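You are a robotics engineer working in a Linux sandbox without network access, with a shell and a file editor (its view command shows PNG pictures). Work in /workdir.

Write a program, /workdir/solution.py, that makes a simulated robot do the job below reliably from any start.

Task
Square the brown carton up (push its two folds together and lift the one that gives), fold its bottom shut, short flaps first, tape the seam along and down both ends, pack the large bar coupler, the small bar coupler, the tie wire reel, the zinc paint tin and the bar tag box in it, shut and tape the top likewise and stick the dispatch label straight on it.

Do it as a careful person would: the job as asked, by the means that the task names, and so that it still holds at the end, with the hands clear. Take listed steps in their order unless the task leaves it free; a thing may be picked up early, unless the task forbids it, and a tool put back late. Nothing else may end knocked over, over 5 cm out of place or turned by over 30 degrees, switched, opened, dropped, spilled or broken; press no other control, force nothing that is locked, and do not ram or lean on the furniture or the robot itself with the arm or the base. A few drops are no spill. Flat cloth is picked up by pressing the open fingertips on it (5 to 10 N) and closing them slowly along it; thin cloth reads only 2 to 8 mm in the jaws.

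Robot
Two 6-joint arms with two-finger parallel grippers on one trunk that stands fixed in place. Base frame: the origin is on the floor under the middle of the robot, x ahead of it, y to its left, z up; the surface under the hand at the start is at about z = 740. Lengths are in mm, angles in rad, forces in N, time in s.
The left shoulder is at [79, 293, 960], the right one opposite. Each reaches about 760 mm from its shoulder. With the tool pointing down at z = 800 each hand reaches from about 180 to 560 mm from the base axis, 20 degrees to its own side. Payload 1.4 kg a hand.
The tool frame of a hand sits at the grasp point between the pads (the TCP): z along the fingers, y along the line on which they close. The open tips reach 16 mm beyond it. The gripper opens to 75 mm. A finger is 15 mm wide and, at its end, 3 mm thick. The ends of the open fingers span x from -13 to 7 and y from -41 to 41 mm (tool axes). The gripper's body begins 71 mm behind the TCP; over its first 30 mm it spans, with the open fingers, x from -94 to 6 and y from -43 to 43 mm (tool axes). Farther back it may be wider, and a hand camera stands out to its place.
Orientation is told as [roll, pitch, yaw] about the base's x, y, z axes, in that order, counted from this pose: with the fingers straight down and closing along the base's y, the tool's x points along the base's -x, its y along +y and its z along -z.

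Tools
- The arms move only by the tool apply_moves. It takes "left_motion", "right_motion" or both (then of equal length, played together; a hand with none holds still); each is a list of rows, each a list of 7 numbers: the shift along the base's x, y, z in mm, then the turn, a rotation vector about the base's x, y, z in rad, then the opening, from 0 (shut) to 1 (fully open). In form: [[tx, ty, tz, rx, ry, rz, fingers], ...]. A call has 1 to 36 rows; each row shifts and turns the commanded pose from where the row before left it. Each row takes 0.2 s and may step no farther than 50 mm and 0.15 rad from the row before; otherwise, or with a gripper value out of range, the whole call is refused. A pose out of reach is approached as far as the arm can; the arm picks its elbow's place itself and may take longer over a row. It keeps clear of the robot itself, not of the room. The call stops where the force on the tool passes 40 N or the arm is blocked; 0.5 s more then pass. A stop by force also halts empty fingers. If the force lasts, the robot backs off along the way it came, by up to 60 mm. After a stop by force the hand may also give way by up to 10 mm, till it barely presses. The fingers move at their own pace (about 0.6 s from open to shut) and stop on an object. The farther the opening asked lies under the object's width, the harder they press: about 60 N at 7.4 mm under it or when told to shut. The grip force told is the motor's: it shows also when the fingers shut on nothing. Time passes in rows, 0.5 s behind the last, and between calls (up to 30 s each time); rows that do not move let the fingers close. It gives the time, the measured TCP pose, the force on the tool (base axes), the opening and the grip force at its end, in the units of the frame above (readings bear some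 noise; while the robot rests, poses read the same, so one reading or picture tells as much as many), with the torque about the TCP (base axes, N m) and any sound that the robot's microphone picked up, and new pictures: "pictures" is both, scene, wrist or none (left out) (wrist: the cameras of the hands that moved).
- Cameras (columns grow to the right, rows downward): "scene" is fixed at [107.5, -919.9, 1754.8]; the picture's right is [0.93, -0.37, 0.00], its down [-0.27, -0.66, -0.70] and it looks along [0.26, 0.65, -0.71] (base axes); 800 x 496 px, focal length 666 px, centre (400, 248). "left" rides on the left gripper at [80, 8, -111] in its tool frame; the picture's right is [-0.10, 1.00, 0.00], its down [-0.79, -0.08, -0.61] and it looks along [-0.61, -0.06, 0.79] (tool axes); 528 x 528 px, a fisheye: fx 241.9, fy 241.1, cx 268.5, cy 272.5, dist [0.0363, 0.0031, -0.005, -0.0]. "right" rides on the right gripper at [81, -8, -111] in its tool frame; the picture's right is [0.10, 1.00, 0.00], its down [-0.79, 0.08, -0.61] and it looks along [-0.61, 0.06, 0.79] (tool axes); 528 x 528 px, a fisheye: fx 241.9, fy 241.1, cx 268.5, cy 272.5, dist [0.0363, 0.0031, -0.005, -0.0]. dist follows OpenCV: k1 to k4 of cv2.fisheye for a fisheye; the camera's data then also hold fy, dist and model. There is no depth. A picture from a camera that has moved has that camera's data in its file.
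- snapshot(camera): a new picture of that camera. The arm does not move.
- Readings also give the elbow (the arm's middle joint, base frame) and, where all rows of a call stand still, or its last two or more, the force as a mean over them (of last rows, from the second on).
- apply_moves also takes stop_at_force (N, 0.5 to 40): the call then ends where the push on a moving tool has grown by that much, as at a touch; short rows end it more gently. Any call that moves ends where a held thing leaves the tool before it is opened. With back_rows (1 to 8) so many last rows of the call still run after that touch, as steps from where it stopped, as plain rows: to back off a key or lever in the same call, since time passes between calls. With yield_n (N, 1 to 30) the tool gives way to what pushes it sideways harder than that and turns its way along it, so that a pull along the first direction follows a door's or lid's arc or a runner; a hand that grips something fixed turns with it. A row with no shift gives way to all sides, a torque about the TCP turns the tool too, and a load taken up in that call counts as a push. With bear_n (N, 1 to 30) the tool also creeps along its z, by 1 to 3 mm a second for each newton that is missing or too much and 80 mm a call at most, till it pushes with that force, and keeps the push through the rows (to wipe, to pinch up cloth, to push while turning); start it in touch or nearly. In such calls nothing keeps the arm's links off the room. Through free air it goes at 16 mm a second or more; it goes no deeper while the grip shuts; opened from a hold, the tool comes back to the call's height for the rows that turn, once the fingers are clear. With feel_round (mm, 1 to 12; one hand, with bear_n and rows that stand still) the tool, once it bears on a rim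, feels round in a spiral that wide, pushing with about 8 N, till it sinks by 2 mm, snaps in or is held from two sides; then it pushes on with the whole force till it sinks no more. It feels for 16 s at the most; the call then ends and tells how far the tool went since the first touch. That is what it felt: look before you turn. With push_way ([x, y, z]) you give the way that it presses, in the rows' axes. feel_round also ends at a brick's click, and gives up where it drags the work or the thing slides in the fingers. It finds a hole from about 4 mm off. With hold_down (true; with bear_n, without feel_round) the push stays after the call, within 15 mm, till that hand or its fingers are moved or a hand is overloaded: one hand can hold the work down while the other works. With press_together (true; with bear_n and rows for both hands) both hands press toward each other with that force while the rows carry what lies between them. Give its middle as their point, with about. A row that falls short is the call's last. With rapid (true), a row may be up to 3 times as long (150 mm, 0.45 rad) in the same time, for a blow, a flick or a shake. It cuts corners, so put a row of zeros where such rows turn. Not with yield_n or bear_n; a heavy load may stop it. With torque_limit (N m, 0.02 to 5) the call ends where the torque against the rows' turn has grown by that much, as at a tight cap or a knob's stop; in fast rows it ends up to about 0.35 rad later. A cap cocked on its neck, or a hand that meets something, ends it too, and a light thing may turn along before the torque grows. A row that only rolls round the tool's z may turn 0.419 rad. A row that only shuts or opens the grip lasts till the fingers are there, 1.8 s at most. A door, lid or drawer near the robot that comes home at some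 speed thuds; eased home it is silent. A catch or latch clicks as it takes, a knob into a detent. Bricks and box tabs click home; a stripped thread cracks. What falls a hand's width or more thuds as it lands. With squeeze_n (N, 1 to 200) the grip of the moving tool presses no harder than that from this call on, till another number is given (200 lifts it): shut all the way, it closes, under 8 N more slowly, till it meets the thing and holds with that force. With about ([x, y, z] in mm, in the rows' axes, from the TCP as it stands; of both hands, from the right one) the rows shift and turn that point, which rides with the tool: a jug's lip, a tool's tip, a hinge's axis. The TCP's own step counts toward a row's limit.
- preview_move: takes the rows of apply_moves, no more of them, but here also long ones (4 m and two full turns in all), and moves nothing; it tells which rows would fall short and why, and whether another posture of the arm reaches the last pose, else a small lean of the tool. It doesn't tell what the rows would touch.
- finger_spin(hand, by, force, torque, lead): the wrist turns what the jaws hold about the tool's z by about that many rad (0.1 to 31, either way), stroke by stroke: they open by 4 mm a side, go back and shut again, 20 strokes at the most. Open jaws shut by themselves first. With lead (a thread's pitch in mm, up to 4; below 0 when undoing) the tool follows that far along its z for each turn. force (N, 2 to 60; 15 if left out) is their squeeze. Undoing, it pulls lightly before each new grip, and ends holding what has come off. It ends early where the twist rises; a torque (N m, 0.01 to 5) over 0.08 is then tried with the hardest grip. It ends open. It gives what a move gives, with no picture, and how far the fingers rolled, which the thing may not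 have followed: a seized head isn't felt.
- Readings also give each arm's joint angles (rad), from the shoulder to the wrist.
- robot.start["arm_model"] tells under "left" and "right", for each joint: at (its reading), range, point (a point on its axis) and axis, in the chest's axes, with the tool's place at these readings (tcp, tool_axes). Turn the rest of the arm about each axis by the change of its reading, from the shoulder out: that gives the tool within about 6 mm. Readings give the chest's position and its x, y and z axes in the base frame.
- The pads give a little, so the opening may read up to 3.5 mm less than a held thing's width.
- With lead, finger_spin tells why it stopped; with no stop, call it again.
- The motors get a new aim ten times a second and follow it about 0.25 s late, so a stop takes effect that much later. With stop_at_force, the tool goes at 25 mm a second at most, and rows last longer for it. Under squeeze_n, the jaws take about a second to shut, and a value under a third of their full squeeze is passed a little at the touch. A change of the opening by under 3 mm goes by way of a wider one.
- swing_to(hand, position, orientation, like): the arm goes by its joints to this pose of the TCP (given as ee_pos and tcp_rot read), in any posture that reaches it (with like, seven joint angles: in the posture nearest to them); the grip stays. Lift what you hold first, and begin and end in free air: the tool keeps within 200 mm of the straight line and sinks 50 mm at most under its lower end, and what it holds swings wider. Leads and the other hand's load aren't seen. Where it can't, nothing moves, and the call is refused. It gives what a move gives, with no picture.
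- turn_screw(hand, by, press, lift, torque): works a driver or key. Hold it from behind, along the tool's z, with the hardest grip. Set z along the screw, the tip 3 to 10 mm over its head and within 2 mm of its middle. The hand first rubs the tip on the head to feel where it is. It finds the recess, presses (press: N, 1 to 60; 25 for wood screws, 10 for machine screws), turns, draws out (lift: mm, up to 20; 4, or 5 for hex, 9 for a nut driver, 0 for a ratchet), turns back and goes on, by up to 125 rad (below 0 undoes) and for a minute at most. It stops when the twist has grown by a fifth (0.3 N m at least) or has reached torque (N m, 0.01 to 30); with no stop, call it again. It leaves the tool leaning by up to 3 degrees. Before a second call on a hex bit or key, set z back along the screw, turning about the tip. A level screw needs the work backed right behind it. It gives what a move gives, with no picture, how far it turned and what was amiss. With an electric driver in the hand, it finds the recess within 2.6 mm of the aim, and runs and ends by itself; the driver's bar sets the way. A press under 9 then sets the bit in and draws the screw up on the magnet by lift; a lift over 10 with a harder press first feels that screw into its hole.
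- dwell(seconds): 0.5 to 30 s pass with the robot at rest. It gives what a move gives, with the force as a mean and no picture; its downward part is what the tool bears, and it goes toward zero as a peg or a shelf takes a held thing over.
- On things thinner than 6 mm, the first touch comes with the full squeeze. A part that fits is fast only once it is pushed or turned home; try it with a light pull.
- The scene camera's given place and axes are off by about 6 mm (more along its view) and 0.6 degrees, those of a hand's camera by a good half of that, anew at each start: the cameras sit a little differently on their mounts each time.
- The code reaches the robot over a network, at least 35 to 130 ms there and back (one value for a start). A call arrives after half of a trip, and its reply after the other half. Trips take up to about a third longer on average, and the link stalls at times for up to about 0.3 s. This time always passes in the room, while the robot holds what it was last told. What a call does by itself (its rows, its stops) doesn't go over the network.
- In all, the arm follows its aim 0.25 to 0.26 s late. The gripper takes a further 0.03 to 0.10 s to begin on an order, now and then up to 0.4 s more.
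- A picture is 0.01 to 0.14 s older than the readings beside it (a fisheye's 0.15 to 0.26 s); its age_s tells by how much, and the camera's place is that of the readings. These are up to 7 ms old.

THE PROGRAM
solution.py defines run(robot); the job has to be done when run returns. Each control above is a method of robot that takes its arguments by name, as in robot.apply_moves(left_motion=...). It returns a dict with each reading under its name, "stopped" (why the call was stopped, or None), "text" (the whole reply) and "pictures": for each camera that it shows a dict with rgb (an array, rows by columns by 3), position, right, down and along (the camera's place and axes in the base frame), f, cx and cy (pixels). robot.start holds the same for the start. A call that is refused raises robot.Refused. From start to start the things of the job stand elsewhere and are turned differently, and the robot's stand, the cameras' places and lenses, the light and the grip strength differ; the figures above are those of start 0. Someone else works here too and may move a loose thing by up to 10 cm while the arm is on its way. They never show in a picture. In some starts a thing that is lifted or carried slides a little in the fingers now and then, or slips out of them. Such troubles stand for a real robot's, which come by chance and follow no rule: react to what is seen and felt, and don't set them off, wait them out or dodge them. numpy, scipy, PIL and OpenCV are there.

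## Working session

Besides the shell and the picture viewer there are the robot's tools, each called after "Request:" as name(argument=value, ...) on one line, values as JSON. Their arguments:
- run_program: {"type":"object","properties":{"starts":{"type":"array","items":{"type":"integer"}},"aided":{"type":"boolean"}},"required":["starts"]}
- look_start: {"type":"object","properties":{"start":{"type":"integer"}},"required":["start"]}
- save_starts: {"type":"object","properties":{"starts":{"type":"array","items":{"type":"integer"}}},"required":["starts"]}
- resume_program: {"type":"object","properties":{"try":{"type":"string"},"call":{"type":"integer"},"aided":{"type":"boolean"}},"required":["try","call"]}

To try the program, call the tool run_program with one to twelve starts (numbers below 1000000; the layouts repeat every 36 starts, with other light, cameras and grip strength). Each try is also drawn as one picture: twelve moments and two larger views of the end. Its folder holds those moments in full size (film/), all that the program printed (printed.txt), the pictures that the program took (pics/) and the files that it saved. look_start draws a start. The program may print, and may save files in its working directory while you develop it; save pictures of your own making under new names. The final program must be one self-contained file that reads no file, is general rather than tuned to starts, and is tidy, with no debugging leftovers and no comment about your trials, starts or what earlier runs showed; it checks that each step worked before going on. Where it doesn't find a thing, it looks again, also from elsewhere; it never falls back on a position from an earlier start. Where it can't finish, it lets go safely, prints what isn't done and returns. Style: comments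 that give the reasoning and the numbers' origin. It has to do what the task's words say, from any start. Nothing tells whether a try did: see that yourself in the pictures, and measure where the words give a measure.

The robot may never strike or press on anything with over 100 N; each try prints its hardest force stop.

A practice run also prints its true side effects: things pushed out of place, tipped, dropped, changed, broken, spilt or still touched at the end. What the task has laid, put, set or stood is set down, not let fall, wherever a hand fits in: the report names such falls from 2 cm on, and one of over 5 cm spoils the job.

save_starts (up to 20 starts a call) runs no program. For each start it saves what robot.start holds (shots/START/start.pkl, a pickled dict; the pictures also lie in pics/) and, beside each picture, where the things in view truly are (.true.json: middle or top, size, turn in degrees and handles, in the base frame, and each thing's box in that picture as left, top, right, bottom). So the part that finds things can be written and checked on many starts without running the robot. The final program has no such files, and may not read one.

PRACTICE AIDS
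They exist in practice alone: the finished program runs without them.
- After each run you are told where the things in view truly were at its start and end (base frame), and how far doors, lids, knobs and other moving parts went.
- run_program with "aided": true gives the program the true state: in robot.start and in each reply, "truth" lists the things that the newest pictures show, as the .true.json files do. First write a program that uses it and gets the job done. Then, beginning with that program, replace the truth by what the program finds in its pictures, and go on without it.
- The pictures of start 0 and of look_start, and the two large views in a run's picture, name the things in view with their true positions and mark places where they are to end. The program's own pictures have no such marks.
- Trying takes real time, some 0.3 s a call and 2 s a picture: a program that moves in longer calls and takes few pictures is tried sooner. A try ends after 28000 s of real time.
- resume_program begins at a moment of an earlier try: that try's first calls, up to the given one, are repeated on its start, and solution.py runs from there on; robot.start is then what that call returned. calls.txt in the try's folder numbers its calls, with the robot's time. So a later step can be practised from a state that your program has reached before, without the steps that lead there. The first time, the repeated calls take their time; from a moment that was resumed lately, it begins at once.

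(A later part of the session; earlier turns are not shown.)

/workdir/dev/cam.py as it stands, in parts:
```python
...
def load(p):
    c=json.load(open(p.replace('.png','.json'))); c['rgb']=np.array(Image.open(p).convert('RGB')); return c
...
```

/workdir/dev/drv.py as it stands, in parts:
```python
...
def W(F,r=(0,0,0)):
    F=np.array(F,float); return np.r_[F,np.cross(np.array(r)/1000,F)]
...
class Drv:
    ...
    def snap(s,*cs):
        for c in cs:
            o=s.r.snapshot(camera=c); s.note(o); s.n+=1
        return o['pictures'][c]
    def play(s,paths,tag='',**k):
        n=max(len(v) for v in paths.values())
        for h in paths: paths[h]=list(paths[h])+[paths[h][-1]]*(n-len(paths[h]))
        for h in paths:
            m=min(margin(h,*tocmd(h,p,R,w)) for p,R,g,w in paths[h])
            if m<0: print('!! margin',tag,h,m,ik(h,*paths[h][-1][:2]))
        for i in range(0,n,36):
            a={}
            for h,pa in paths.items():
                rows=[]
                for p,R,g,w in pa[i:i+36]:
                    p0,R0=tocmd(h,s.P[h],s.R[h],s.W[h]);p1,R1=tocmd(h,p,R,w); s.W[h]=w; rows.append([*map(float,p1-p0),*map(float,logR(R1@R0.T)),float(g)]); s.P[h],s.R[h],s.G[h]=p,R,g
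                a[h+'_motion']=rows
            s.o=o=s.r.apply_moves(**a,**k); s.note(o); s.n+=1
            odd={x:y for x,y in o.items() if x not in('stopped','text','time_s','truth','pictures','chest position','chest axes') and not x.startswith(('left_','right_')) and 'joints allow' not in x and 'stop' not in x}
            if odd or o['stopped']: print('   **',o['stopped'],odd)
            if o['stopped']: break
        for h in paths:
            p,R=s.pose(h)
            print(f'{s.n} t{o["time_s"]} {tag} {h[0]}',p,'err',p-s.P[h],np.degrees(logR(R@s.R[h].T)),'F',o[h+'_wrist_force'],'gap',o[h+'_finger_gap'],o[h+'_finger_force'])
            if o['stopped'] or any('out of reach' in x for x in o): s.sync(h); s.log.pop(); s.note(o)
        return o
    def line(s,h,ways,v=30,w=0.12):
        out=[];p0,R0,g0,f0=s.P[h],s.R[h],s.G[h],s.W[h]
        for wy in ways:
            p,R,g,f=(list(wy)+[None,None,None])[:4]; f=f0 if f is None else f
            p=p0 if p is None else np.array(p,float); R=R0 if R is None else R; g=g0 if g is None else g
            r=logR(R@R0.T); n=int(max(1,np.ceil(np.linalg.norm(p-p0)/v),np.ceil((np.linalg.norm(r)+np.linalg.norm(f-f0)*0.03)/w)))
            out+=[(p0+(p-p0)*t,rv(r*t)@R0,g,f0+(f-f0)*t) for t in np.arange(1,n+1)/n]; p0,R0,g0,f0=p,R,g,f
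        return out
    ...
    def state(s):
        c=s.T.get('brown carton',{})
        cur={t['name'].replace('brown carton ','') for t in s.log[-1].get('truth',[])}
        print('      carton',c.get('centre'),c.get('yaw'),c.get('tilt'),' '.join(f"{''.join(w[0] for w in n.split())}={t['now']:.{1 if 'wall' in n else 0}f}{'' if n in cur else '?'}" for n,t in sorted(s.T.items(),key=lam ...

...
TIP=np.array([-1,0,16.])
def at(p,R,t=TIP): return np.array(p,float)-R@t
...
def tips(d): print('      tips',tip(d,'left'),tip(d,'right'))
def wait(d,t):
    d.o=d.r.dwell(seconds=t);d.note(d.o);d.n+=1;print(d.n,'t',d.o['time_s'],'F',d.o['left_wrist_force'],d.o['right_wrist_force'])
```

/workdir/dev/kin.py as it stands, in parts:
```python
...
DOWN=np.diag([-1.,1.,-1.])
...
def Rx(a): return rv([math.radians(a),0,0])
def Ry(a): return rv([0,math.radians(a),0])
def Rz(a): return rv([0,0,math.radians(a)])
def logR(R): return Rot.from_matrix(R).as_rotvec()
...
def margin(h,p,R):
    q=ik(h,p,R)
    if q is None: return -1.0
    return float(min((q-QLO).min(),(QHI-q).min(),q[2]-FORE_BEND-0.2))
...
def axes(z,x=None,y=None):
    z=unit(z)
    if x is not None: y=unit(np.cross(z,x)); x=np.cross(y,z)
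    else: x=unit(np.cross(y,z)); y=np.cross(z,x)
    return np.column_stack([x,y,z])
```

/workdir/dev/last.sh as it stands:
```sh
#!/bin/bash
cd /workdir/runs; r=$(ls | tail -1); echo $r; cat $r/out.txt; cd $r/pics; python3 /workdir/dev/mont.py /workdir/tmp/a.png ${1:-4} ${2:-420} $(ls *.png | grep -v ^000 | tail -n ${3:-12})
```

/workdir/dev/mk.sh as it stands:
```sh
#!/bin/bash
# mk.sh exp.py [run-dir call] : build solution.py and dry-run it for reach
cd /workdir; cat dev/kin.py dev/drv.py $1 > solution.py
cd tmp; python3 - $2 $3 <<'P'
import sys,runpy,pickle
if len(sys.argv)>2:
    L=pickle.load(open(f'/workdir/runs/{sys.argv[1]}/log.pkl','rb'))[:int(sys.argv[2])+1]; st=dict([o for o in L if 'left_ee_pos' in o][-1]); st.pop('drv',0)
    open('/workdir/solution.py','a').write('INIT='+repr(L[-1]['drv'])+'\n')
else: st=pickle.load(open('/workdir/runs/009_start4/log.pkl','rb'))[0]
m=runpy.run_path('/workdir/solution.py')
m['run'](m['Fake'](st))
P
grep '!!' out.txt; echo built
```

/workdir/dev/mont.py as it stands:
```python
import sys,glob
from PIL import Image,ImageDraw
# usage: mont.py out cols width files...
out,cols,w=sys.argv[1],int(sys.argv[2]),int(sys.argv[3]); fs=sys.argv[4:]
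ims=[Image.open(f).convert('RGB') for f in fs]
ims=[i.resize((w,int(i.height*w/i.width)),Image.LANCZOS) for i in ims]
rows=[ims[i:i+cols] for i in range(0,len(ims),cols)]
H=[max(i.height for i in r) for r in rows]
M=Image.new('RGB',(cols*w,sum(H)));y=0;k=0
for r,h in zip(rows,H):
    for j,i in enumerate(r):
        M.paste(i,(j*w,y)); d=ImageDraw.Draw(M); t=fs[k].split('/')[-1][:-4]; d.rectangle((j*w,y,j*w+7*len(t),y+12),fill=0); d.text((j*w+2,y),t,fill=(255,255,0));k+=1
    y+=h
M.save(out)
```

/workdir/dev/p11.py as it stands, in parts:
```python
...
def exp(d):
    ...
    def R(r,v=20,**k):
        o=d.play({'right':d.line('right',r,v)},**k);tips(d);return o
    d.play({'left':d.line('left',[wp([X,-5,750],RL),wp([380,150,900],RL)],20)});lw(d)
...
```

```bash
cd /workdir
cat > dev/lay.py <<'E'
import json,glob,numpy as np,cv2,pickle
L={}
for s in range(36):
    T={}
    for f in glob.glob(f'/workdir/shots/{s}/pics/*.true.json'):
        for t in json.load(open(f))['things']: T[t['name']]=t
    L[s]=T
pickle.dump(L,open('/workdir/tmp/lay.pkl','wb'))
if __name__=='__main__':
    S=0.19;W,H=int(1400*S),int(900*S);M=np.full((H*6,W*6,3),255,np.uint8)
    for s,T in L.items():
        im=np.full((H,W,3),255,np.uint8)
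        def px(p): return (int((550-p[1])*S),int((950-p[0])*S))
        def rect(t,u0,u1,v,col):
            a=np.radians(t['yaw']);u=np.array([np.cos(a),np.sin(a)]);w=np.array([-u[1],u[0]]);c=np.array(t['centre'][:2])
            cv2.fillPoly(im,[np.array([px(c+u*i+w*j) for i,j in((u0,-v),(u1,-v),(u1,v),(u0,v))])],col)
        for x in(200,400,600,800): cv2.line(im,px((x,550)),px((x,-850)),(225,225,225))
        for y in range(-800,600,200): cv2.line(im,px((0,y)),px((950,y)),(225,225,225) if y else (150,150,150))
        for n,t in T.items():
            if n=='brown carton': rect(t,-120,290,136,(90,140,190))
            elif 'size' in t and 'centre' in t: rect(t,-t['size'][0]/2,t['size'][0]/2,t['size'][1]/2,{'red tape gun':(0,0,220),'label feeder':(60,60,60),'dispatch label':(200,200,0),'leaflet':(200,200,200)}.get(n,(0,150,0)))
        for y in(300,-300): cv2.circle(im,px((60,y)),4,0,-1)
        cv2.putText(im,str(s),(3,14),0,.5,0);cv2.rectangle(im,(0,0),(W,H),0)
        M[s//6*H:s//6*H+H,s%6*W:s%6*W+W]=im
    cv2.imwrite('/workdir/tmp/a.png',M)
E
python3 dev/lay.py
```

```text
(no output)
```

View /workdir/tmp/a.png

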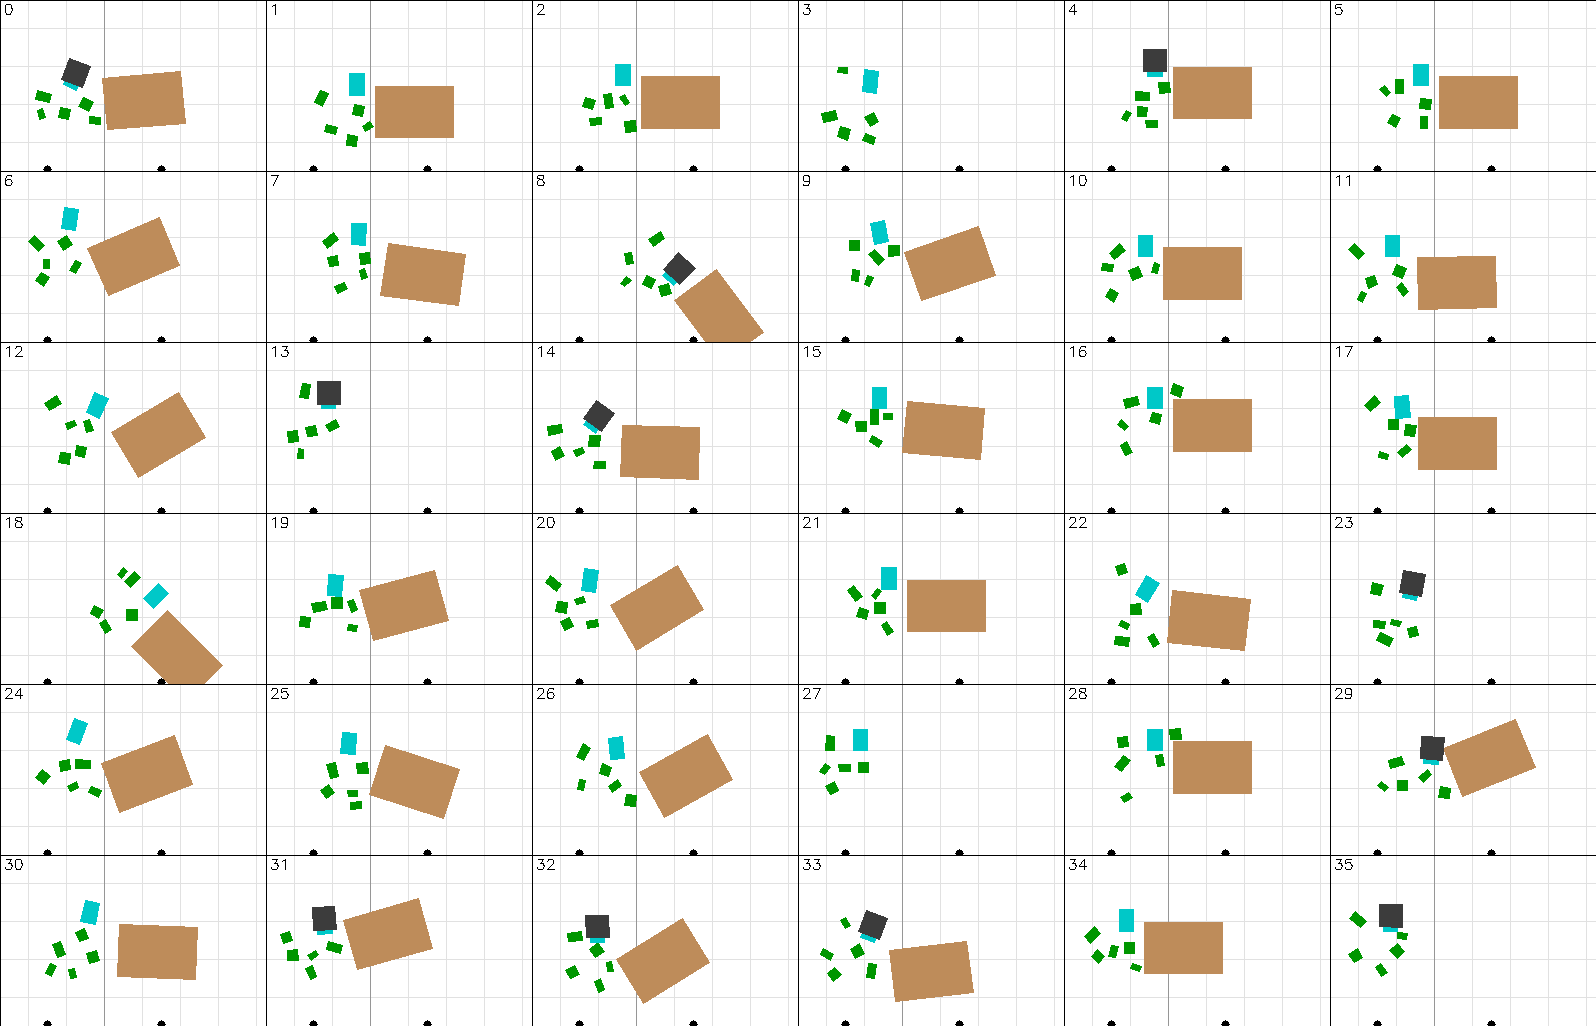

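```bash
cd /workdir && cat >> dev/drv.py <<'E'
def lw(d):
    d.snap('scene');d.state()
def wp(p,R,F=(0,0,0),g=0): return (at(p,R),R,g,W(F,R@TIP))
def mv(d,l=None,r=None,v=20,**k):
    o=d.play({h:d.line(h,w,v) for h,w in(('left',l),('right',r)) if w},**k);tips(d);return o
def sn(a): return math.sin(math.radians(a))
def cs(a): return math.cos(math.radians(a))
E
python3 - <<'E'
s=open('/workdir/dev/drv.py').read()
s=s.replace("""print(f'{s.n} t{o["time_s"]} {tag} {h[0]}',p,'err',p-s.P[h],np.degrees(logR(R@s.R[h].T)),'F',o[h+'_wrist_force'],'gap',o[h+'_finger_gap'],o[h+'_finger_force'])""","""print(f'{s.n} {tag} {h[0]} tip',I(p+R@TIP),'e',I(p-s.P[h]),I(np.degrees(logR(R@s.R[h].T))),'F',I(o[h+'_wrist_force']),*(['gap',o[h+'_finger_gap']] if 0<o[h+'_finger_gap']<74 else []))""")
s=s.replace("**k);tips(d);return o","**k);return o")
s+="def I(v): return ','.join(f'{x:.0f}' for x in v)\n"
open('/workdir/dev/drv.py','w').write(s)
E
cat > dev/p12.py <<'E'
def cone(s,p,i=32): return Ry(-p)@Rx(s*(90-i))@DOWN
def exp(d):
    X=432
    def A(a,f=2.5,up=1.5): return wp([X,-265+240*cs(a),741+240*sn(a)],Rx(-33-a*.5)@Ry(-10)@DOWN,(0,-f,up))
    C=lambda F:wp([X,-262,914],Rx(40)@Ry(-10)@DOWN,F)
    mv(d,[A(0,2.5,0)],[C((0,0,-5))]);lw(d)
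    for a in(15,30,48):
        mv(d,[A(x,2.5-a*.02,1.5-a*.02) for x in np.linspace(a-12,a,5)],v=10);lw(d)
    mv(d,[A(x,1,0) for x in np.linspace(45,3,12)],v=12);lw(d)
    mv(d,[wp([X,5,830],cone(-1,60))],[wp([X,-275,935],cone(1,40))]);lw(d)
    mv(d,None,[wp([X,-310,920],cone(1,50)),wp([X,-300,830],cone(1,60))]);lw(d)
E
bash dev/mk.sh dev/p12.py 026_start4 32 2>&1 | tail
```

```text
built
```

Request:
resume_program(try="026_start4", call=32, aided=true)

```text
start 4: the program ran to its end; ended at 60 s after 14 calls; force stops 0; side effects: none; picture: runs/028_start4/film.png
truly, at the start (base frame, mm): brown carton middle [460.0, -145.0, 742.0], turned -90.0 degrees; large bar coupler middle [297.0, 89.0, 756.0], turned -177.0 degrees; brown carton inside top [415.0, -145.0, 828.0], turned -90.0 degrees; small bar coupler middle [340.0, 220.0, 753.0], turned -120.0 degrees; tie wire reel middle [488.0, 22.0, 755.0], turned 95.0 degrees; zinc paint tin middle [362.0, 138.0, 760.0], turned 86.0 degrees; bar tag box middle [444.0, 137.0, 755.0], turned 88.0 degrees; dispatch label middle [605.0, 70.0, 815.0], turned -90.0 degrees; brown carton left bottom flap middle [370.0, -110.0, 749.0], turned to 0.0 degrees (shut 90.0, open 0.0); brown carton front bottom flap middle [366.0, -145.0, 742.0], turned to 0.0 degrees (shut 90.0, open 0.0); brown carton left wall middle [460.0, -110.0, 749.0], turned to 2.0 degrees (shut 90.0, open 0.0); label feeder middle [631.0, 70.0, 777.0], turned -90.0 degrees; brown carton back bottom flap middle [366.0, -315.0, 752.0], turned to 0.0 degrees (shut 90.0, open 0.0); brown carton left top flap middle [550.0, -110.0, 749.0], turned to 0.0 degrees (shut 90.0, open 0.0); brown carton back wall middle [460.0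, -315.0, 752.0], turned to 178.0 degrees (shut 90.0, open 0.0); brown carton front top flap middle [554.0, -145.0, 742.0], turned to 0.0 degrees (shut 90.0, open 0.0)
truly, at the end (base frame, mm): brown carton middle [460.0, -154.0, 742.0], turned -89.0 degrees; large bar coupler middle [297.0, 89.0, 756.0], turned -177.0 degrees; small bar coupler middle [340.0, 220.0, 753.0], turned -120.0 degrees; tie wire reel middle [488.0, 22.0, 755.0], turned 95.0 degrees; zinc paint tin middle [362.0, 138.0, 760.0], turned 86.0 degrees; bar tag box middle [444.0, 137.0, 755.0], turned 88.0 degrees; dispatch label middle [605.0, 70.0, 815.0], turned -90.0 degrees; brown carton right wall middle [463.0, -289.0, 827.0], turned to 80.9 degrees (shut 90.0, open 0.0); brown carton right bottom flap middle [373.0, -291.0, 827.0], turned to -0.0 degrees (shut 90.0, open 0.0); brown carton left wall middle [458.0, -45.0, 828.0], turned to 80.9 degrees (shut 90.0, open 0.0); brown carton left bottom flap middle [369.0, -47.0, 828.0], turned to 0.0 degrees (shut 90.0, open 0.0); brown carton right top flap middle [553.0, -288.0, 827.0], turned to -0.0 degrees (shut 90.0, open 0.0); brown carton left top flap middle [548.0, -44.0, 828.0], turned to 0.0 degrees (shut 90.0, open 0.0); brown carton back wall middle [461.0, -181.0, 913.0], turned to 99.1 degrees (shut 90.0, open 0.0); brown carton back bottom flap middle [367.0, -182.0, 913.0], turned to 0.1 degrees (shut 90.0, open 0.0); brown carton front bottom flap middle [367.0, -156.0, 742.0], turned to 0.3 degrees (shut 90.0, open 0.0)
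truly, parts that move: brown carton left bottom flap turns from 90 (shut) to 0 (open) degrees: 0 at the start, 0 to 0 on the way, 0 at the end; brown carton front bottom flap turns from 90 (shut) to 0 (open) degrees: 0 at the start, 0 to 0.4 on the way, 0.3 at the end; brown carton left wall turns from 90 (shut) to 0 (open) degrees: 2 at the start, 2 to 135 on the way, 80.9 at the end; brown carton back bottom flap turns from 90 (shut) to 0 (open) degrees: 0 at the start, 0 to 0.1 on the way, 0.1 at the end; brown carton left top flap turns from 90 (shut) to 0 (open) degrees: 0 at the start, 0 to 0 on the way, 0 at the end; brown carton back wall turns from 90 (shut) to 0 (open) degrees: 178 at the start, 45 to 178 on the way, 99.1 at the end; brown carton front top flap turns from 90 (shut) to 0 (open) degrees: 0 at the start, 0 to 0 on the way, 0 at the end; brown carton right wall turns from 90 (shut) to 0 (open) degrees: 92.9 at the start, 80.9 to 135 on the way, 80.9 at the end
```

```bash
cd /workdir && bash dev/last.sh 3 420 3 | cut -c1-130 | sed 's/bbf.*bw/bw/'
```

```text
028_start4
33  l tip 432,-26,740 e 0,-1,-1 -0,0,-0 F 0,1,-2
33  r tip 431,-265,914 e -1,-3,-0 -0,0,-0 F -1,0,5
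      carton [460.0, -145.0, 743.0] -90.0 1 bw=88.8 lw=91.2 rw=91.2
35  l tip 433,-35,802 e 1,-2,-1 -0,-0,-0 F -2,2,-2
      carton [461.0, -150.0, 774.0] -90.0 16 bw=73.6 lw=106.4 rw=106.4
37  l tip 430,-56,855 e -2,1,-6 0,0,-0 F 0,1,-0
      carton [459.0, -160.0, 800.0] -89.0 29 bw=60.1 lw=119.9 rw=119.9
39  l tip 431,-97,908 e -1,7,-11 2,1,0 F -1,3,-2
      carton [460.0, -180.0, 826.0] -89.0 45 bw=45.0 lw=135.0 rw=135.0
41  l tip 432,-28,758 e -0,-2,4 -1,-0,-0 F -1,1,0
      carton [460.0, -154.0, 742.0] -89.0 0 bw=87.6 lw=92.4 rw=92.4
43  l tip 434,5,833 e 2,0,3 -0,-0,0 F -0,-0,2
43  r tip 433,-276,935 e 1,-1,0 -0,-0,-0 F -0,1,-1
      carton [460.0, -154.0, 742.0] -89.0 0 bw=98.8 lw=81.2 rw=81.2
45  r tip 432,-303,831 e 0,-3,1 -0,-0,0 F -0,0,1
      carton [460.0, -154.0, 742.0] -89.0 0 bw=99.1 lw=80.9 rw=80.9
```

```bash
cd /workdir
cat > dev/p13.py <<'E'
def cone(s,p,i=32): return Ry(-p)@Rx(s*(90-i))@DOWN
def exp(d):
    def H(x,z,p,f,up=.55,o=0): return wp([x,-44+o,z],cone(-1,p),(0,-f,up)),wp([x+3,-290-o,z],cone(1,p),(0,f,up))
    def go(*h,v=12): mv(d,[a for a,b in h],[b for a,b in h],v=v);lw(d)
    go(H(424,828,65,0,0,6))
    go(H(424,828,65,1,0),H(424,828,65,2,0),H(424,828,65,3,0))
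    def T(a): return H(424+max(0,a-55)*1.5,740+172*sn(a)+88*cs(a),65-a,3)
    for a in(20,45,70,90): go(*[T(x) for x in np.linspace(a-15,a,4)])
    go(H(476,908,-25,3,0),H(476,908,-25,0,0,0),H(476,908,-25,0,0,25));d.snap('left','right')
E
bash dev/mk.sh dev/p13.py 028_start4 46 2>&1 | tail
```

```text
    m=min(margin(h,*tocmd(h,p,R,w)) for p,R,g,w in paths[h])
  File "/workdir/solution.py", line 106, in <genexpr>
    m=min(margin(h,*tocmd(h,p,R,w)) for p,R,g,w in paths[h])
                    ~~~~~^^^^^^^^^
  File "/workdir/solution.py", line 82, in tocmd
    if q is None: raise ValueError(f'unreachable {h} {p}')
                  ^^^^^^^^^^^^^^^^^^^^^^^^^^^^^^^^^^^^^^^^
ValueError: unreachable right [ 465.7 -303.6  933.1]
!! margin  right -0.3453756135276038 [-0.3  1.1  0.8  1.8  0.7 -0.5]
built
```

```bash
cd /workdir && cat > tmp/k.py <<'E'
import sys;sys.path.insert(0,'/workdir/dev')
from kin import *
TIP=np.array([-1,0,16.])
def cone(s,p,i): return Ry(-p)@Rx(s*(90-i))@DOWN
for c,yaw in(((424,-167),0),((380,-167),0),((400,-167),-20),((400,-60),0),((340,-100),-10)):
  for i in(32,20):
    print(c,yaw,i,end=' ')
    for z in(828,930):
      for h,s in(('left',-1),('right',1)):
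        ok=[p for p in range(-90,181,5) if margin(h,np.r_[c,z]+Rz(yaw)@[0,-s*124,0]-Rz(yaw)@cone(s,p,i)@TIP,Rz(yaw)@cone(s,p,i))>0.08]
        print(f'z{z}{h[0]}',(min(ok),max(ok),len(ok)*5-5==max(ok)-min(ok)) if ok else None,end=' ')
    print()
E
python3 tmp/k.py
```

```text
(424, -167) 0 32 z828l (-55, 75, True) z828r (-5, 75, True) z930l (-50, 95, True) z930r (15, 75, True) 
(424, -167) 0 20 z828l (-70, 75, True) z828r (20, 65, True) z930l (-70, 100, True) z930r None 
(380, -167) 0 32 z828l (-70, 70, True) z828r (-10, 75, True) z930l (-65, 90, True) z930r (10, 75, True) 
(380, -167) 0 20 z828l (-70, 65, True) z828r (15, 60, True) z930l (-70, 95, True) z930r None 
(400, -167) -20 32 z828l (-5, 85, True) z828r (-45, 70, True) z930l (5, 95, True) z930r (-25, 80, True) 
(400, -167) -20 20 z828l (-5, 90, True) z828r (-45, 80, True) z930l (0, 100, True) z930r (-20, 80, True) 
(400, -60) 0 32 z828l (-50, 65, True) z828r (-30, 75, True) z930l (-40, 85, True) z930r (-15, 85, True) 
(400, -60) 0 20 z828l (-60, 70, True) z828r (-25, 80, True) z930l (-55, 90, True) z930r (-10, 90, True) 
(340, -100) -10 32 z828l (-45, 70, True) z828r (-50, 60, True) z930l (-35, 85, True) z930r (-30, 70, True) 
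(340, -100) -10 20 z828l (-55, 70, True) z828r (-55, 75, True) z930l (-45, 90, True) z930r (-25, 75, True) 
```

```bash
cd /workdir && cat > dev/p13.py <<'E'
def cone(s,p,i=32): return Ry(-p)@Rx(s*(90-i))@DOWN
def exp(d):
    def H(x,z,p,f,up=.55,o=0): return wp([x,-44+o,z],cone(-1,p),(0,-f,up)),wp([x+3,-290-o,z],cone(1,p),(0,f,up))
    def go(*h,v=12): mv(d,[a for a,b in h],[b for a,b in h],v=v);lw(d)
    go(H(424,828,60,0,0,6))
    go(H(424,828,60,1,0),H(424,828,60,2,0),H(424,828,60,2.5,0))
    def T(a): return H(424-min(a,55)*.8+max(0,a-55)*1.5,740+172*sn(a)+88*cs(a),60-max(0,a-45)*.7,2.5)
    for a in(20,45,70,90): go(*[T(x) for x in np.linspace(a-15,a,4)])
    go(H(432,908,28,2.5,0),H(432,908,28,0,0,0),H(432,908,28,0,0,25));d.snap('left','right')
E
bash dev/mk.sh dev/p13.py 028_start4 46 2>&1 | tail
```

```text
built
```

Request:
resume_program(try="028_start4", call=46, aided=true)

```text
start 4: the program ran to its end; ended at 72 s after 16 calls; force stops 0; side effects: none; picture: runs/029_start4/film.png
truly, at the start (base frame, mm): brown carton middle [460.0, -145.0, 742.0], turned -90.0 degrees; large bar coupler middle [297.0, 89.0, 756.0], turned -177.0 degrees; brown carton inside top [415.0, -145.0, 828.0], turned -90.0 degrees; small bar coupler middle [340.0, 220.0, 753.0], turned -120.0 degrees; tie wire reel middle [488.0, 22.0, 755.0], turned 95.0 degrees; zinc paint tin middle [362.0, 138.0, 760.0], turned 86.0 degrees; bar tag box middle [444.0, 137.0, 755.0], turned 88.0 degrees; dispatch label middle [605.0, 70.0, 815.0], turned -90.0 degrees; brown carton left bottom flap middle [370.0, -110.0, 749.0], turned to 0.0 degrees (shut 90.0, open 0.0); brown carton front bottom flap middle [366.0, -145.0, 742.0], turned to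 0.0 degrees (shut 90.0, open 0.0); brown carton left wall middle [460.0, -110.0, 749.0], turned to 2.0 degrees (shut 90.0, open 0.0); label feeder middle [631.0, 70.0, 777.0], turned -90.0 degrees; brown carton back bottom flap middle [366.0, -315.0, 752.0], turned to 0.0 degrees (shut 90.0, open 0.0); brown carton left top flap middle [550.0, -110.0, 749.0], turned to 0.0 degrees (shut 90.0, open 0.0); brown carton back wall middle [460.0, -315.0, 752.0], turned to 178.0 degrees (shut 90.0, open 0.0); brown carton front top flap middle [554.0, -145.0, 742.0], turned to 0.0 degrees (shut 90.0, open 0.0)
truly, at the end (base frame, mm): brown carton middle [461.0, -155.0, 876.0], turned -86.0 degrees; large bar coupler middle [297.0, 89.0, 756.0], turned -177.0 degrees; brown carton inside top [547.0, -149.0, 921.0], turned -86.0 degrees; small bar coupler middle [340.0, 220.0, 753.0], turned -120.0 degrees; tie wire reel middle [488.0, 22.0, 755.0], turned 95.0 degrees; zinc paint tin middle [362.0, 138.0, 760.0], turned 86.0 degrees; bar tag box middle [444.0, 137.0, 755.0], turned 88.0 degrees; dispatch label middle [605.0, 70.0, 815.0], turned -90.0 degrees; brown carton left wall middle [539.0, -39.0, 876.0], turned to 82.1 degrees (shut 90.0, open 0.0); brown carton left bottom flap middle [539.0, -39.0, 966.0], turned to 0.0 degrees (shut 90.0, open 0.0); brown carton right wall middle [556.0, -282.0, 876.0], turned to 82.1 degrees (shut 90.0, open 0.0); brown carton right bottom flap middle [555.0, -282.0, 966.0], turned to -0.0 degrees (shut 90.0, open 0.0); brown carton front bottom flap middle [461.0, -155.0, 970.0], turned to 0.3 degrees (shut 90.0, open 0.0); brown carton left top flap middle [539.0, -39.0, 787.0], turned to 0.0 degrees (shut 90.0, open 0.0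); brown carton right top flap middle [555.0, -282.0, 787.0], turned to -0.0 degrees (shut 90.0, open 0.0); brown carton front top flap middle [461.0, -155.0, 783.0], turned to 0.9 degrees (shut 90.0, open 0.0)
truly, parts that move: brown carton left bottom flap turns from 90 (shut) to 0 (open) degrees: 0 at the start, 0 to 0 on the way, 0 at the end; brown carton front bottom flap turns from 90 (shut) to 0 (open) degrees: 0 at the start, 0 to 0.4 on the way, 0.3 at the end; brown carton left wall turns from 90 (shut) to 0 (open) degrees: 2 at the start, 2 to 135 on the way, 82.1 at the end; brown carton back bottom flap turns from 90 (shut) to 0 (open) degrees: 0 at the start, 0 to 0.1 on the way, 0.1 at the end; brown carton left top flap turns from 90 (shut) to 0 (open) degrees: 0 at the start, 0 to 0 on the way, 0 at the end; brown carton back wall turns from 90 (shut) to 0 (open) degrees: 178 at the start, 45 to 178 on the way, 96.2 at the end; brown carton front top flap turns from 90 (shut) to 0 (open) degrees: 0 at the start, 0 to 0.9 on the way, 0.9 at the end; brown carton right wall turns from 90 (shut) to 0 (open) degrees: 92.9 at the start, 80.8 to 135 on the way, 82.1 at the end
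```

```bash
cd /workdir && bash dev/last.sh 3 420 3 | cut -c1-130 
```

```text
029_start4
47  l tip 424,-35,827 e 0,3,-0 0,0,-0 F -1,2,0
47  r tip 426,-298,825 e -1,-2,-3 0,0,-0 F 0,-2,0
      carton [460.0, -154.0, 742.0] -89.0 0 bbf=0 fbf=0 lbf=0 rbf=-0 btf=0 ftf=0? ltf=0 rtf=-0 bw=99.1 lw=80.9 rw=80.9
49  l tip 422,-44,832 e -1,-0,4 -0,-0,-1 F 0,1,-1
49  r tip 425,-289,827 e -2,1,-1 1,1,0 F 0,-2,-1
      carton [461.0, -151.0, 742.0] -89.0 0 bbf=0 fbf=0 lbf=0 rbf=-0 btf=0 ftf=0? ltf=0 rtf=-0 bw=99.0 lw=81.0 rw=81.0
51  l tip 410,-43,881 e 2,1,-0 -0,-0,-0 F 1,2,-1
51  r tip 409,-287,881 e -2,3,-1 1,0,0 F 0,-2,-2
      carton [419.0, -154.0, 785.0] -90.0 17 bbf=0 fbf=0 lbf=0 rbf=-0 btf=0 ftf=0? ltf=0 rtf=-0 bw=99.3 lw=80.8 rw=80.8
53  l tip 391,-44,924 e 3,0,0 -0,-0,-0 F 0,2,-0
53  r tip 391,-288,925 e -0,2,1 0,0,-0 F 0,-2,-1
      carton [366.0, -156.0, 828.0] -90.0 37 bbf=0? fbf=0 lbf=0 rbf=-0 btf=0? ftf=0? ltf=0 rtf=-0 bw=99.3 lw=80.8 rw=80.8
55  l tip 403,-46,937 e 1,-2,5 -1,-1,-1 F -0,3,0
55  r tip 405,-290,937 e -0,0,5 1,-1,-0 F -1,-2,-1
      carton [356.0, -159.0, 850.0] -88.0 51 bbf=0 fbf=0? lbf=0 rbf=-0 btf=0? ftf=0? ltf=0 rtf=-0 bw=99.1 lw=80.9 rw=80.9
57  l tip 439,-47,931 e 6,-3,18 -2,-3,-0 F -1,3,1
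57  r tip 440,-290,922 e 4,0,10 2,-2,-1 F -2,0,1
      carton [373.0, -162.0, 857.0] -88.0 64 bbf=0? fbf=0 lbf=0 rbf=-0 btf=0? ftf=0? ltf=0 rtf=-0 bw=96.2 lw=83.8 rw=83.8
59  l tip 434,-19,906 e 2,0,-2 0,0,0 F 3,-1,-0
59  r tip 434,-315,908 e -1,0,-0 0,-0,0 F -2,2,-0
      carton [461.0, -155.0, 876.0] -86.0 90 bbf=0? fbf=0 lbf=0 rbf=-0 btf=0? ftf=1 ltf=0 rtf=-0 bw=96.2? lw=82.1 rw=82.1
```

View /workdir/tmp/a.png

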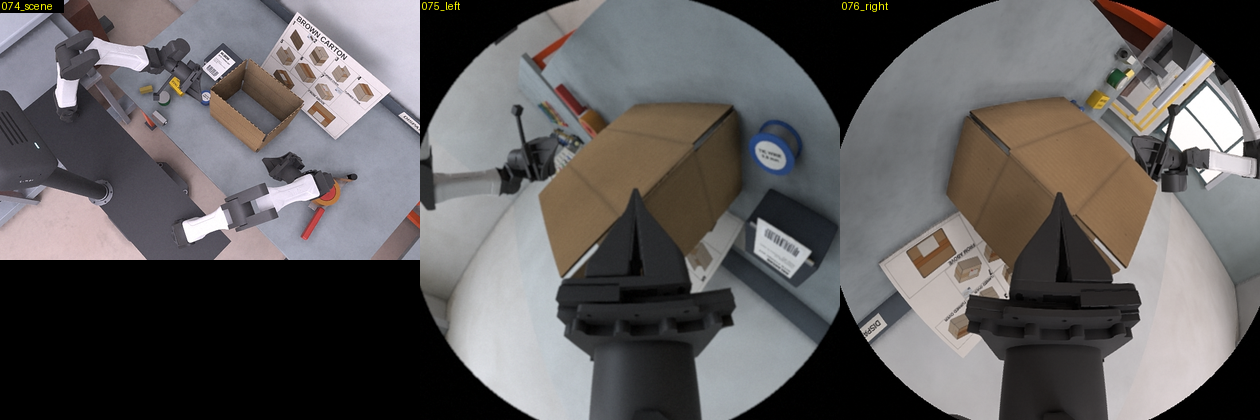

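```bash
cd /workdir
cat >> dev/drv.py <<'E'
def cone(s,p,i=32): return Ry(-p)@Rx(s*(90-i))@DOWN
def cen(d,n,df): return np.array(d.T[n]['centre']) if not isinstance(d.r,Fake) else np.array(df,float)
E
cat > dev/p14.py <<'E'
def exp(d):
    X=432
    def A(a,f=2.5,up=1.5): return wp([X,-265+240*cs(a),741+240*sn(a)],Rx(-33-a*.6)@Ry(-10)@DOWN,(0,-f,up))
    C=lambda F:wp([X,-262,914],Rx(40)@Ry(-10)@DOWN,F)
    mv(d,[A(0,2.5,0)],[C((0,0,-5))])
    mv(d,[A(a,2.5-a*.02,1.5-a*.01) for a in np.linspace(3,55,18)],v=14);lw(d)
    mv(d,[A(x,1,0) for x in np.linspace(52,2,12)],v=22)
    mv(d,[wp([X,-5,790],cone(-1,50,45))],[wp([X,-275,935],cone(1,40))])
    mv(d,None,[wp([X,-310,920],cone(1,50)),wp([X,-300,790],cone(1,50,45))]);lw(d)
    l,r=cen(d,'left wall',[460,-30,828]),cen(d,'right wall',[460,-274,828]);print(l,r)
    def H(x,z,p,f,up=.55,o=0): return wp([l[0]+x,l[1]+o,z],cone(-1,p,40),(0,-f,up)),wp([r[0]+x,r[1]-o,z],cone(1,p,40),(0,f,up))
    def go(*h,v=12): mv(d,[a for a,b in h],[b for a,b in h],v=v);lw(d)
    go(H(-35,779,55,0,0,8))
    go(H(-35,779,55,1,0),H(-35,779,55,2,0),H(-35,779,55,2.5,0))
    def T(a): return H(-35-min(a,65)*.95+max(0,a-65)*3,740+172*sn(a)+38*cs(a),55-min(a,50)*.6,2.5)
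    for a in(20,45,70,90): go(*[T(x) for x in np.linspace(a-15,a,4)])
    go(H(-22,908,25,2.5,0),H(-22,908,25,0,0,0),H(-22,908,25,0,0,25))
    l,r=cen(d,'left wall',[440,-30,876]),cen(d,'right wall',[440,-274,876]);print(l,r)
    def S(a,f=0,o=0):
        out=[]
        for s,c in((-1,l),(1,r)):
            R=Rz(s*(70 if s<0 else 75))@Ry(-(65-max(0,a-60)*.42))@DOWN
            n=np.array([0,s*cs(a),-sn(a)])
            out.append(wp(np.array([c[0],c[1]+2*s,923.5])+60*np.array([0,s*sn(a),cs(a)])-n*(5+o),R,n*f))
        return out
    go(S(0,0,25),v=25)
    for a in(30,60,90,125): go(*[S(x) for x in np.linspace(a-25,a,4)]);wait(d,1)
    go(S(100),S(70,0,10));d.snap('left','right')
E
bash dev/mk.sh dev/p14.py 026_start4 32 2>&1 | tail
```

```text
built
```

Request:
resume_program(try="026_start4", call=32, aided=true)

```text
start 4: the program ran to its end; ended at 84 s after 39 calls; force stops 0; side effects: none; picture: runs/030_start4/film.png
truly, at the start (base frame, mm): brown carton middle [460.0, -145.0, 742.0], turned -90.0 degrees; large bar coupler middle [297.0, 89.0, 756.0], turned -177.0 degrees; brown carton inside top [415.0, -145.0, 828.0], turned -90.0 degrees; small bar coupler middle [340.0, 220.0, 753.0], turned -120.0 degrees; tie wire reel middle [488.0, 22.0, 755.0], turned 95.0 degrees; zinc paint tin middle [362.0, 138.0, 760.0], turned 86.0 degrees; bar tag box middle [444.0, 137.0, 755.0], turned 88.0 degrees; dispatch label middle [605.0, 70.0, 815.0], turned -90.0 degrees; brown carton left bottom flap middle [370.0, -110.0, 749.0], turned to 0.0 degrees (shut 90.0, open 0.0); brown carton front bottom flap middle [366.0, -145.0, 742.0], turned to 0.0 degrees (shut 90.0, open 0.0); brown carton left wall middle [460.0, -110.0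, 749.0], turned to 2.0 degrees (shut 90.0, open 0.0); label feeder middle [631.0, 70.0, 777.0], turned -90.0 degrees; brown carton back bottom flap middle [366.0, -315.0, 752.0], turned to 0.0 degrees (shut 90.0, open 0.0); brown carton left top flap middle [550.0, -110.0, 749.0], turned to 0.0 degrees (shut 90.0, open 0.0); brown carton back wall middle [460.0, -315.0, 752.0], turned to 178.0 degrees (shut 90.0, open 0.0); brown carton front top flap middle [554.0, -145.0, 742.0], turned to 0.0 degrees (shut 90.0, open 0.0)
truly, at the end (base frame, mm): brown carton middle [395.0, -124.0, 742.0], turned -89.0 degrees; large bar coupler middle [320.0, 43.0, 756.0], turned 179.0 degrees; tie wire reel middle [488.0, 22.0, 755.0], turned 96.0 degrees; zinc paint tin middle [362.0, 138.0, 760.0], turned 86.0 degrees; bar tag box middle [444.0, 137.0, 755.0], turned 88.0 degrees; dispatch label middle [605.0, 70.0, 815.0], turned -90.0 degrees; brown carton back wall middle [396.0, -199.0, 898.0], turned to 116.2 degrees (shut 90.0, open 0.0); brown carton back bottom flap middle [302.0, -200.0, 898.0], turned to 0.0 degrees (shut 90.0, open 0.0); brown carton back top flap middle [490.0, -198.0, 898.0], turned to 0.0 degrees (shut 90.0, open 0.0); brown carton left wall middle [394.0, -40.0, 821.0], turned to 63.8 degrees (shut 90.0, open 0.0); brown carton right wall middle [397.0, -283.0, 819.0], turned to 63.8 degrees (shut 90.0, open 0.0); brown carton left bottom flap middle [305.0, -41.0, 821.0], turned to 0.0 degrees (shut 90.0, open 0.0); brown carton right bottom flap middle [307.0, -284.0, 819.0], turned to 0.5 degrees (shut 90.0, open 0.0); brown carton right top flap middle [487.0, -282.0, 819.0], turned to -0.0 degrees (shut 90.0, open 0.0); brown carton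 left top flap middle [484.0, -39.0, 821.0], turned to 0.6 degrees (shut 90.0, open 0.0); brown carton front bottom flap middle [302.0, -125.0, 742.0], turned to 0.3 degrees (shut 90.0, open 0.0)
truly, parts that move: brown carton left bottom flap turns from 90 (shut) to 0 (open) degrees: 0 at the start, 0 to 0 on the way, 0 at the end; brown carton front bottom flap turns from 90 (shut) to 0 (open) degrees: 0 at the start, 0 to 0.4 on the way, 0.3 at the end; brown carton left wall turns from 90 (shut) to 0 (open) degrees: 2 at the start, 2 to 135 on the way, 63.8 at the end; brown carton back bottom flap turns from 90 (shut) to 0 (open) degrees: 0 at the start, 0 to 0 on the way, 0 at the end; brown carton left top flap turns from 90 (shut) to 0 (open) degrees: 0 at the start, 0 to 0.6 on the way, 0.6 at the end; brown carton back wall turns from 90 (shut) to 0 (open) degrees: 178 at the start, 45 to 178 on the way, 116.2 at the end; brown carton front top flap turns from 90 (shut) to 0 (open) degrees: 0 at the start, 0 to 0.2 on the way, 0.2 at the end; brown carton right wall turns from 90 (shut) to 0 (open) degrees: 92.9 at the start, 63.8 to 135 on the way, 63.8 at the end
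```

```bash
cd /workdir && bash dev/last.sh 3 420 3 | cut -c1-130 
```

```text
030_start4
33  l tip 432,-26,740 e 0,-1,-1 -0,0,-0 F 0,1,-2
33  r tip 431,-265,914 e -1,-3,-0 -0,0,-0 F -1,0,5
34  l tip 435,-112,923 e 3,14,-13 3,2,1 F 0,6,-2
      carton [463.0, -188.0, 833.0] -91.0 50 bbf=0 fbf=0 lbf=0 rbf=-0 btf=0? ftf=0? ltf=0 rtf=-0? bw=45.0 lw=135.0 rw=135.0
36  l tip 430,-23,752 e -2,2,3 -0,0,0 F 0,1,0
37  l tip 429,-5,787 e -3,0,-2 -0,2,-0 F 1,-1,-1
37  r tip 434,-275,936 e 2,-0,1 -0,-0,-0 F -1,1,0
38  r tip 434,-300,794 e 2,-0,4 0,-0,0 F 0,0,1
      carton [461.0, -145.0, 742.0] -90.0 0 bbf=0 fbf=0 lbf=0 rbf=-0 btf=0? ftf=0 ltf=0 rtf=-0 bw=103.0 lw=77.0 rw=77.0
[461. -42. 827.] [ 461. -286.  826.]
40  l tip 435,-42,818 e 9,-8,38 -5,-1,-0 F -3,7,20
40  r tip 427,-294,781 e 1,-0,2 -0,0,-0 F 0,0,1
      carton [461.0, -145.0, 742.0] -90.0 0 bbf=0 fbf=0 lbf=0 rbf=-0 btf=0? ftf=0 ltf=0 rtf=-0 bw=104.7 lw=75.3 rw=75.3
42  l tip 437,-55,823 e 11,-12,43 -6,-2,-1 F -2,8,17
42  r tip 425,-286,780 e -1,0,1 1,0,-0 F 0,-3,0
      carton [463.0, -147.0, 742.0] -90.0 0 bbf=0 fbf=0 lbf=0 rbf=0 btf=0? ftf=0 ltf=0 rtf=-0 bw=110.4 lw=69.6 rw=69.6
44  l tip 405,-46,836 e -2,-3,1 -1,-1,-1 F 1,1,-1
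44  r tip 404,-280,835 e -3,6,-0 2,1,0 F 1,-2,-2
      carton [438.0, -136.0, 758.0] -88.0 8 bbf=0 fbf=0 lbf=0 rbf=1 btf=0? ftf=0 ltf=0 rtf=-0 bw=116.1 lw=63.9 rw=63.9
46  l tip 380,-46,888 e -3,-4,-0 -0,-1,-1 F 0,1,-1
46  r tip 381,-279,890 e -3,7,2 2,1,-0 F -2,0,-1
      carton [413.0, -130.0, 762.0] -87.0 10 bbf=0 fbf=0 lbf=0 rbf=0 btf=0? ftf=0? ltf=0 rtf=-0 bw=114.1 lw=65.9 rw=65.9
48  l tip 379,-52,927 e -0,-10,11 -2,-1,-1 F -2,0,-0
48  r tip 376,-279,918 e -3,7,3 1,1,0 F -1,0,0
      carton [394.0, -126.0, 742.0] -89.0 0 bbf=0 fbf=0? lbf=0 rbf=0 btf=0 ftf=0? ltf=0 rtf=-0 bw=105.0 lw=75.0 rw=75.0
50  l tip 438,-52,922 e -1,-9,9 -2,-1,-1 F -1,0,0
50  r tip 435,-278,918 e -4,8,6 2,1,0 F -1,-0,1
      carton [394.0, -126.0, 742.0] -89.0 0 bbf=0 fbf=0? lbf=0 rbf=0 btf=0 ftf=0? ltf=0 rtf=-0 bw=105.0 lw=75.0 rw=75.0
52  l tip 441,-17,906 e 2,-0,-2 0,0,0 F 0,-1,1
52  r tip 439,-308,909 e 0,3,1 0,-0,-0 F -1,0,0
      carton [394.0, -126.0, 742.0] -89.0 0 bbf=0 fbf=0? lbf=0 rbf=0 btf=0 ftf=0? ltf=0 rtf=-0 bw=112.3 lw=67.7 rw=67.7
[393. -36. 823.] [ 396. -280.  822.]
!! margin  right -0.060288155105508556 [-0.5  0.4  1.6  1.6  0.5 -2. ]
   ** None {'right hand out of reach, approached as far as the arm can': 'row 10 (row 10: joint 4 at its end (1 is at the shoulder
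54  l tip 396,-7,982 e 3,1,-2 0,0,0 F 0,0,-2
54  r tip 398,-306,976 e 2,2,-7 -0,3,-2 F -1,0,-0
      carton [394.0, -126.0, 742.0] -89.0 0 bbf=0 fbf=0? lbf=0 rbf=0 btf=0 ftf=0? ltf=0 rtf=-0 bw=112.3 lw=67.7 rw=67.7
56  l tip 389,-63,979 e -4,1,1 -0,-0,-0 F -1,1,-0
56  r tip 396,-255,979 e -0,-2,1 0,0,-0 F 1,-1,-0
      carton [394.0, -126.0, 742.0] -89.0 0 bbf=0 fbf=0? lbf=0 rbf=0 btf=0 ftf=0? ltf=0 rtf=-0 bw=112.3 lw=67.7 rw=67.7
58 t 72.7 F [-0.5, 0.8, -0.7] [0.1, -0.7, -0.2]
59  l tip 391,-86,961 e -2,1,3 -0,-0,-0 F -2,2,0
59  r tip 397,-231,960 e 1,-2,2 0,0,-0 F -0,-1,-0
      carton [394.0, -126.0, 742.0] -89.0 0 bbf=0 fbf=0 lbf=0 rbf=0 btf=0 ftf=0? ltf=0 rtf=-0 bw=112.3 lw=67.7 rw=67.7
61 t 75.8 F [0.4, 0.2, 0.6] [0.8, -0.3, -0.7]
62  l tip 392,-98,932 e -1,-0,3 -1,-0,-0 F -2,1,-1
62  r tip 395,-219,932 e -1,-1,3 1,-0,-0 F 1,-1,0
      carton [394.0, -126.0, 742.0] -89.0 0 bbf=0 fbf=0 lbf=0 rbf=0 btf=0 ftf=0? ltf=0 rtf=-0 bw=112.3 lw=67.7 rw=67.7
64 t 79.1 F [-0.7, 0.6, -0.7] [-0.1, -0.2, -0.1]
65  l tip 392,-95,902 e -1,-4,9 -2,-1,-0 F -1,-0,1
65  r tip 396,-228,904 e 0,-2,11 1,-1,-0 F -2,-1,3
      carton [395.0, -124.0, 742.0] -89.0 0 bbf=0 fbf=0 lbf=0 rbf=0 btf=0 ftf=0? ltf=1 rtf=-0 bw=115.7 lw=64.3 rw=64.3
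67 t 82.3 F [-0.2, 0.5, 0.3] [-1.4, -0.8, 2.9]
68  l tip 391,-91,959 e -2,-2,1 0,-0,-0 F 1,-1,-0
68  r tip 395,-227,959 e -1,-0,1 -0,-0,-0 F 1,0,-0
      carton [395.0, -124.0, 742.0] -89.0 0 bbf=0 fbf=0 lbf=0 rbf=0 btf=0 ftf=0? ltf=1 rtf=-0 bw=116.2 lw=63.8 rw=63.8
```

View /workdir/tmp/a.png

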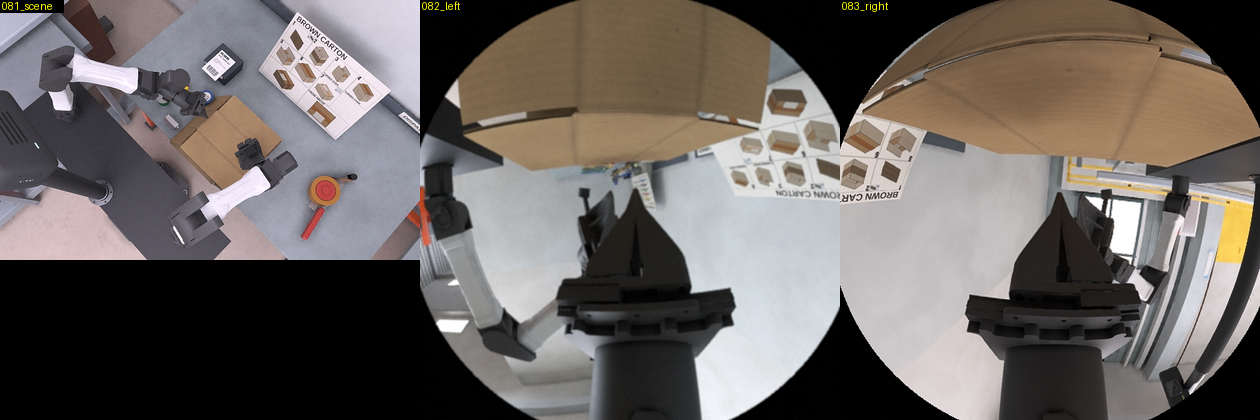

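```bash
cd /workdir
python3 - <<'E'
s=open('/workdir/dev/p14.py').read()
s=s.replace("def exp(d):","""def lev(s,p,i=40): return Ry(50-p)@axes(cone(s,50,i)[:,2],y=[0,0,s])
def exp(d):""")
s=s.replace("np.linspace(3,55,18)","np.linspace(3,50,18)").replace("np.linspace(52,2,12)","np.linspace(47,2,16)")
s=s.replace("wp([X,-5,790],cone(-1,50,45))","wp([X,-5,790],lev(-1,50))").replace("wp([X,-300,790],cone(1,50,45))","wp([X,-300,790],lev(1,50))").replace("cone(-1,p,40)","lev(-1,p)").replace("cone(1,p,40)","lev(1,p)")
s=s.replace("[wp([X,-275,935],cone(1,40))])","[wp([X,-265,914],cone(1,20,45)),wp([X,-295,916],cone(1,30)),wp([X,-320,925],cone(1,40))],v=8)")
s=s.replace("wp([X,-310,920],cone(1,50)),","wp([X,-325,900],lev(1,50)),")
s=s.replace("""print(l,r)
    def H""","""l[1]+=8;r[1]+=8;print(l,r)
    def H""")
s=s.replace("Rz(s*(70 if s<0 else 75))","Rz(s*(70 if s<0 else 65))")
open('/workdir/dev/p14.py','w').write(s)
E
bash dev/mk.sh dev/p14.py 026_start4 32 2>&1 | tail
```

```text
built
```

```bash
cd /workdir && sed -i 's/\[wp(\[X,-265,914\],cone(1,20,45)),wp(\[X,-295,916\],cone(1,30)),wp(\[X,-320,925\],cone(1,40))\]/[C((0,0,0)),wp([X,-285,935],cone(1,40))]/' dev/p14.py && bash dev/mk.sh dev/p14.py 026_start4 32 2>&1 | tail
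```

```text
built
```

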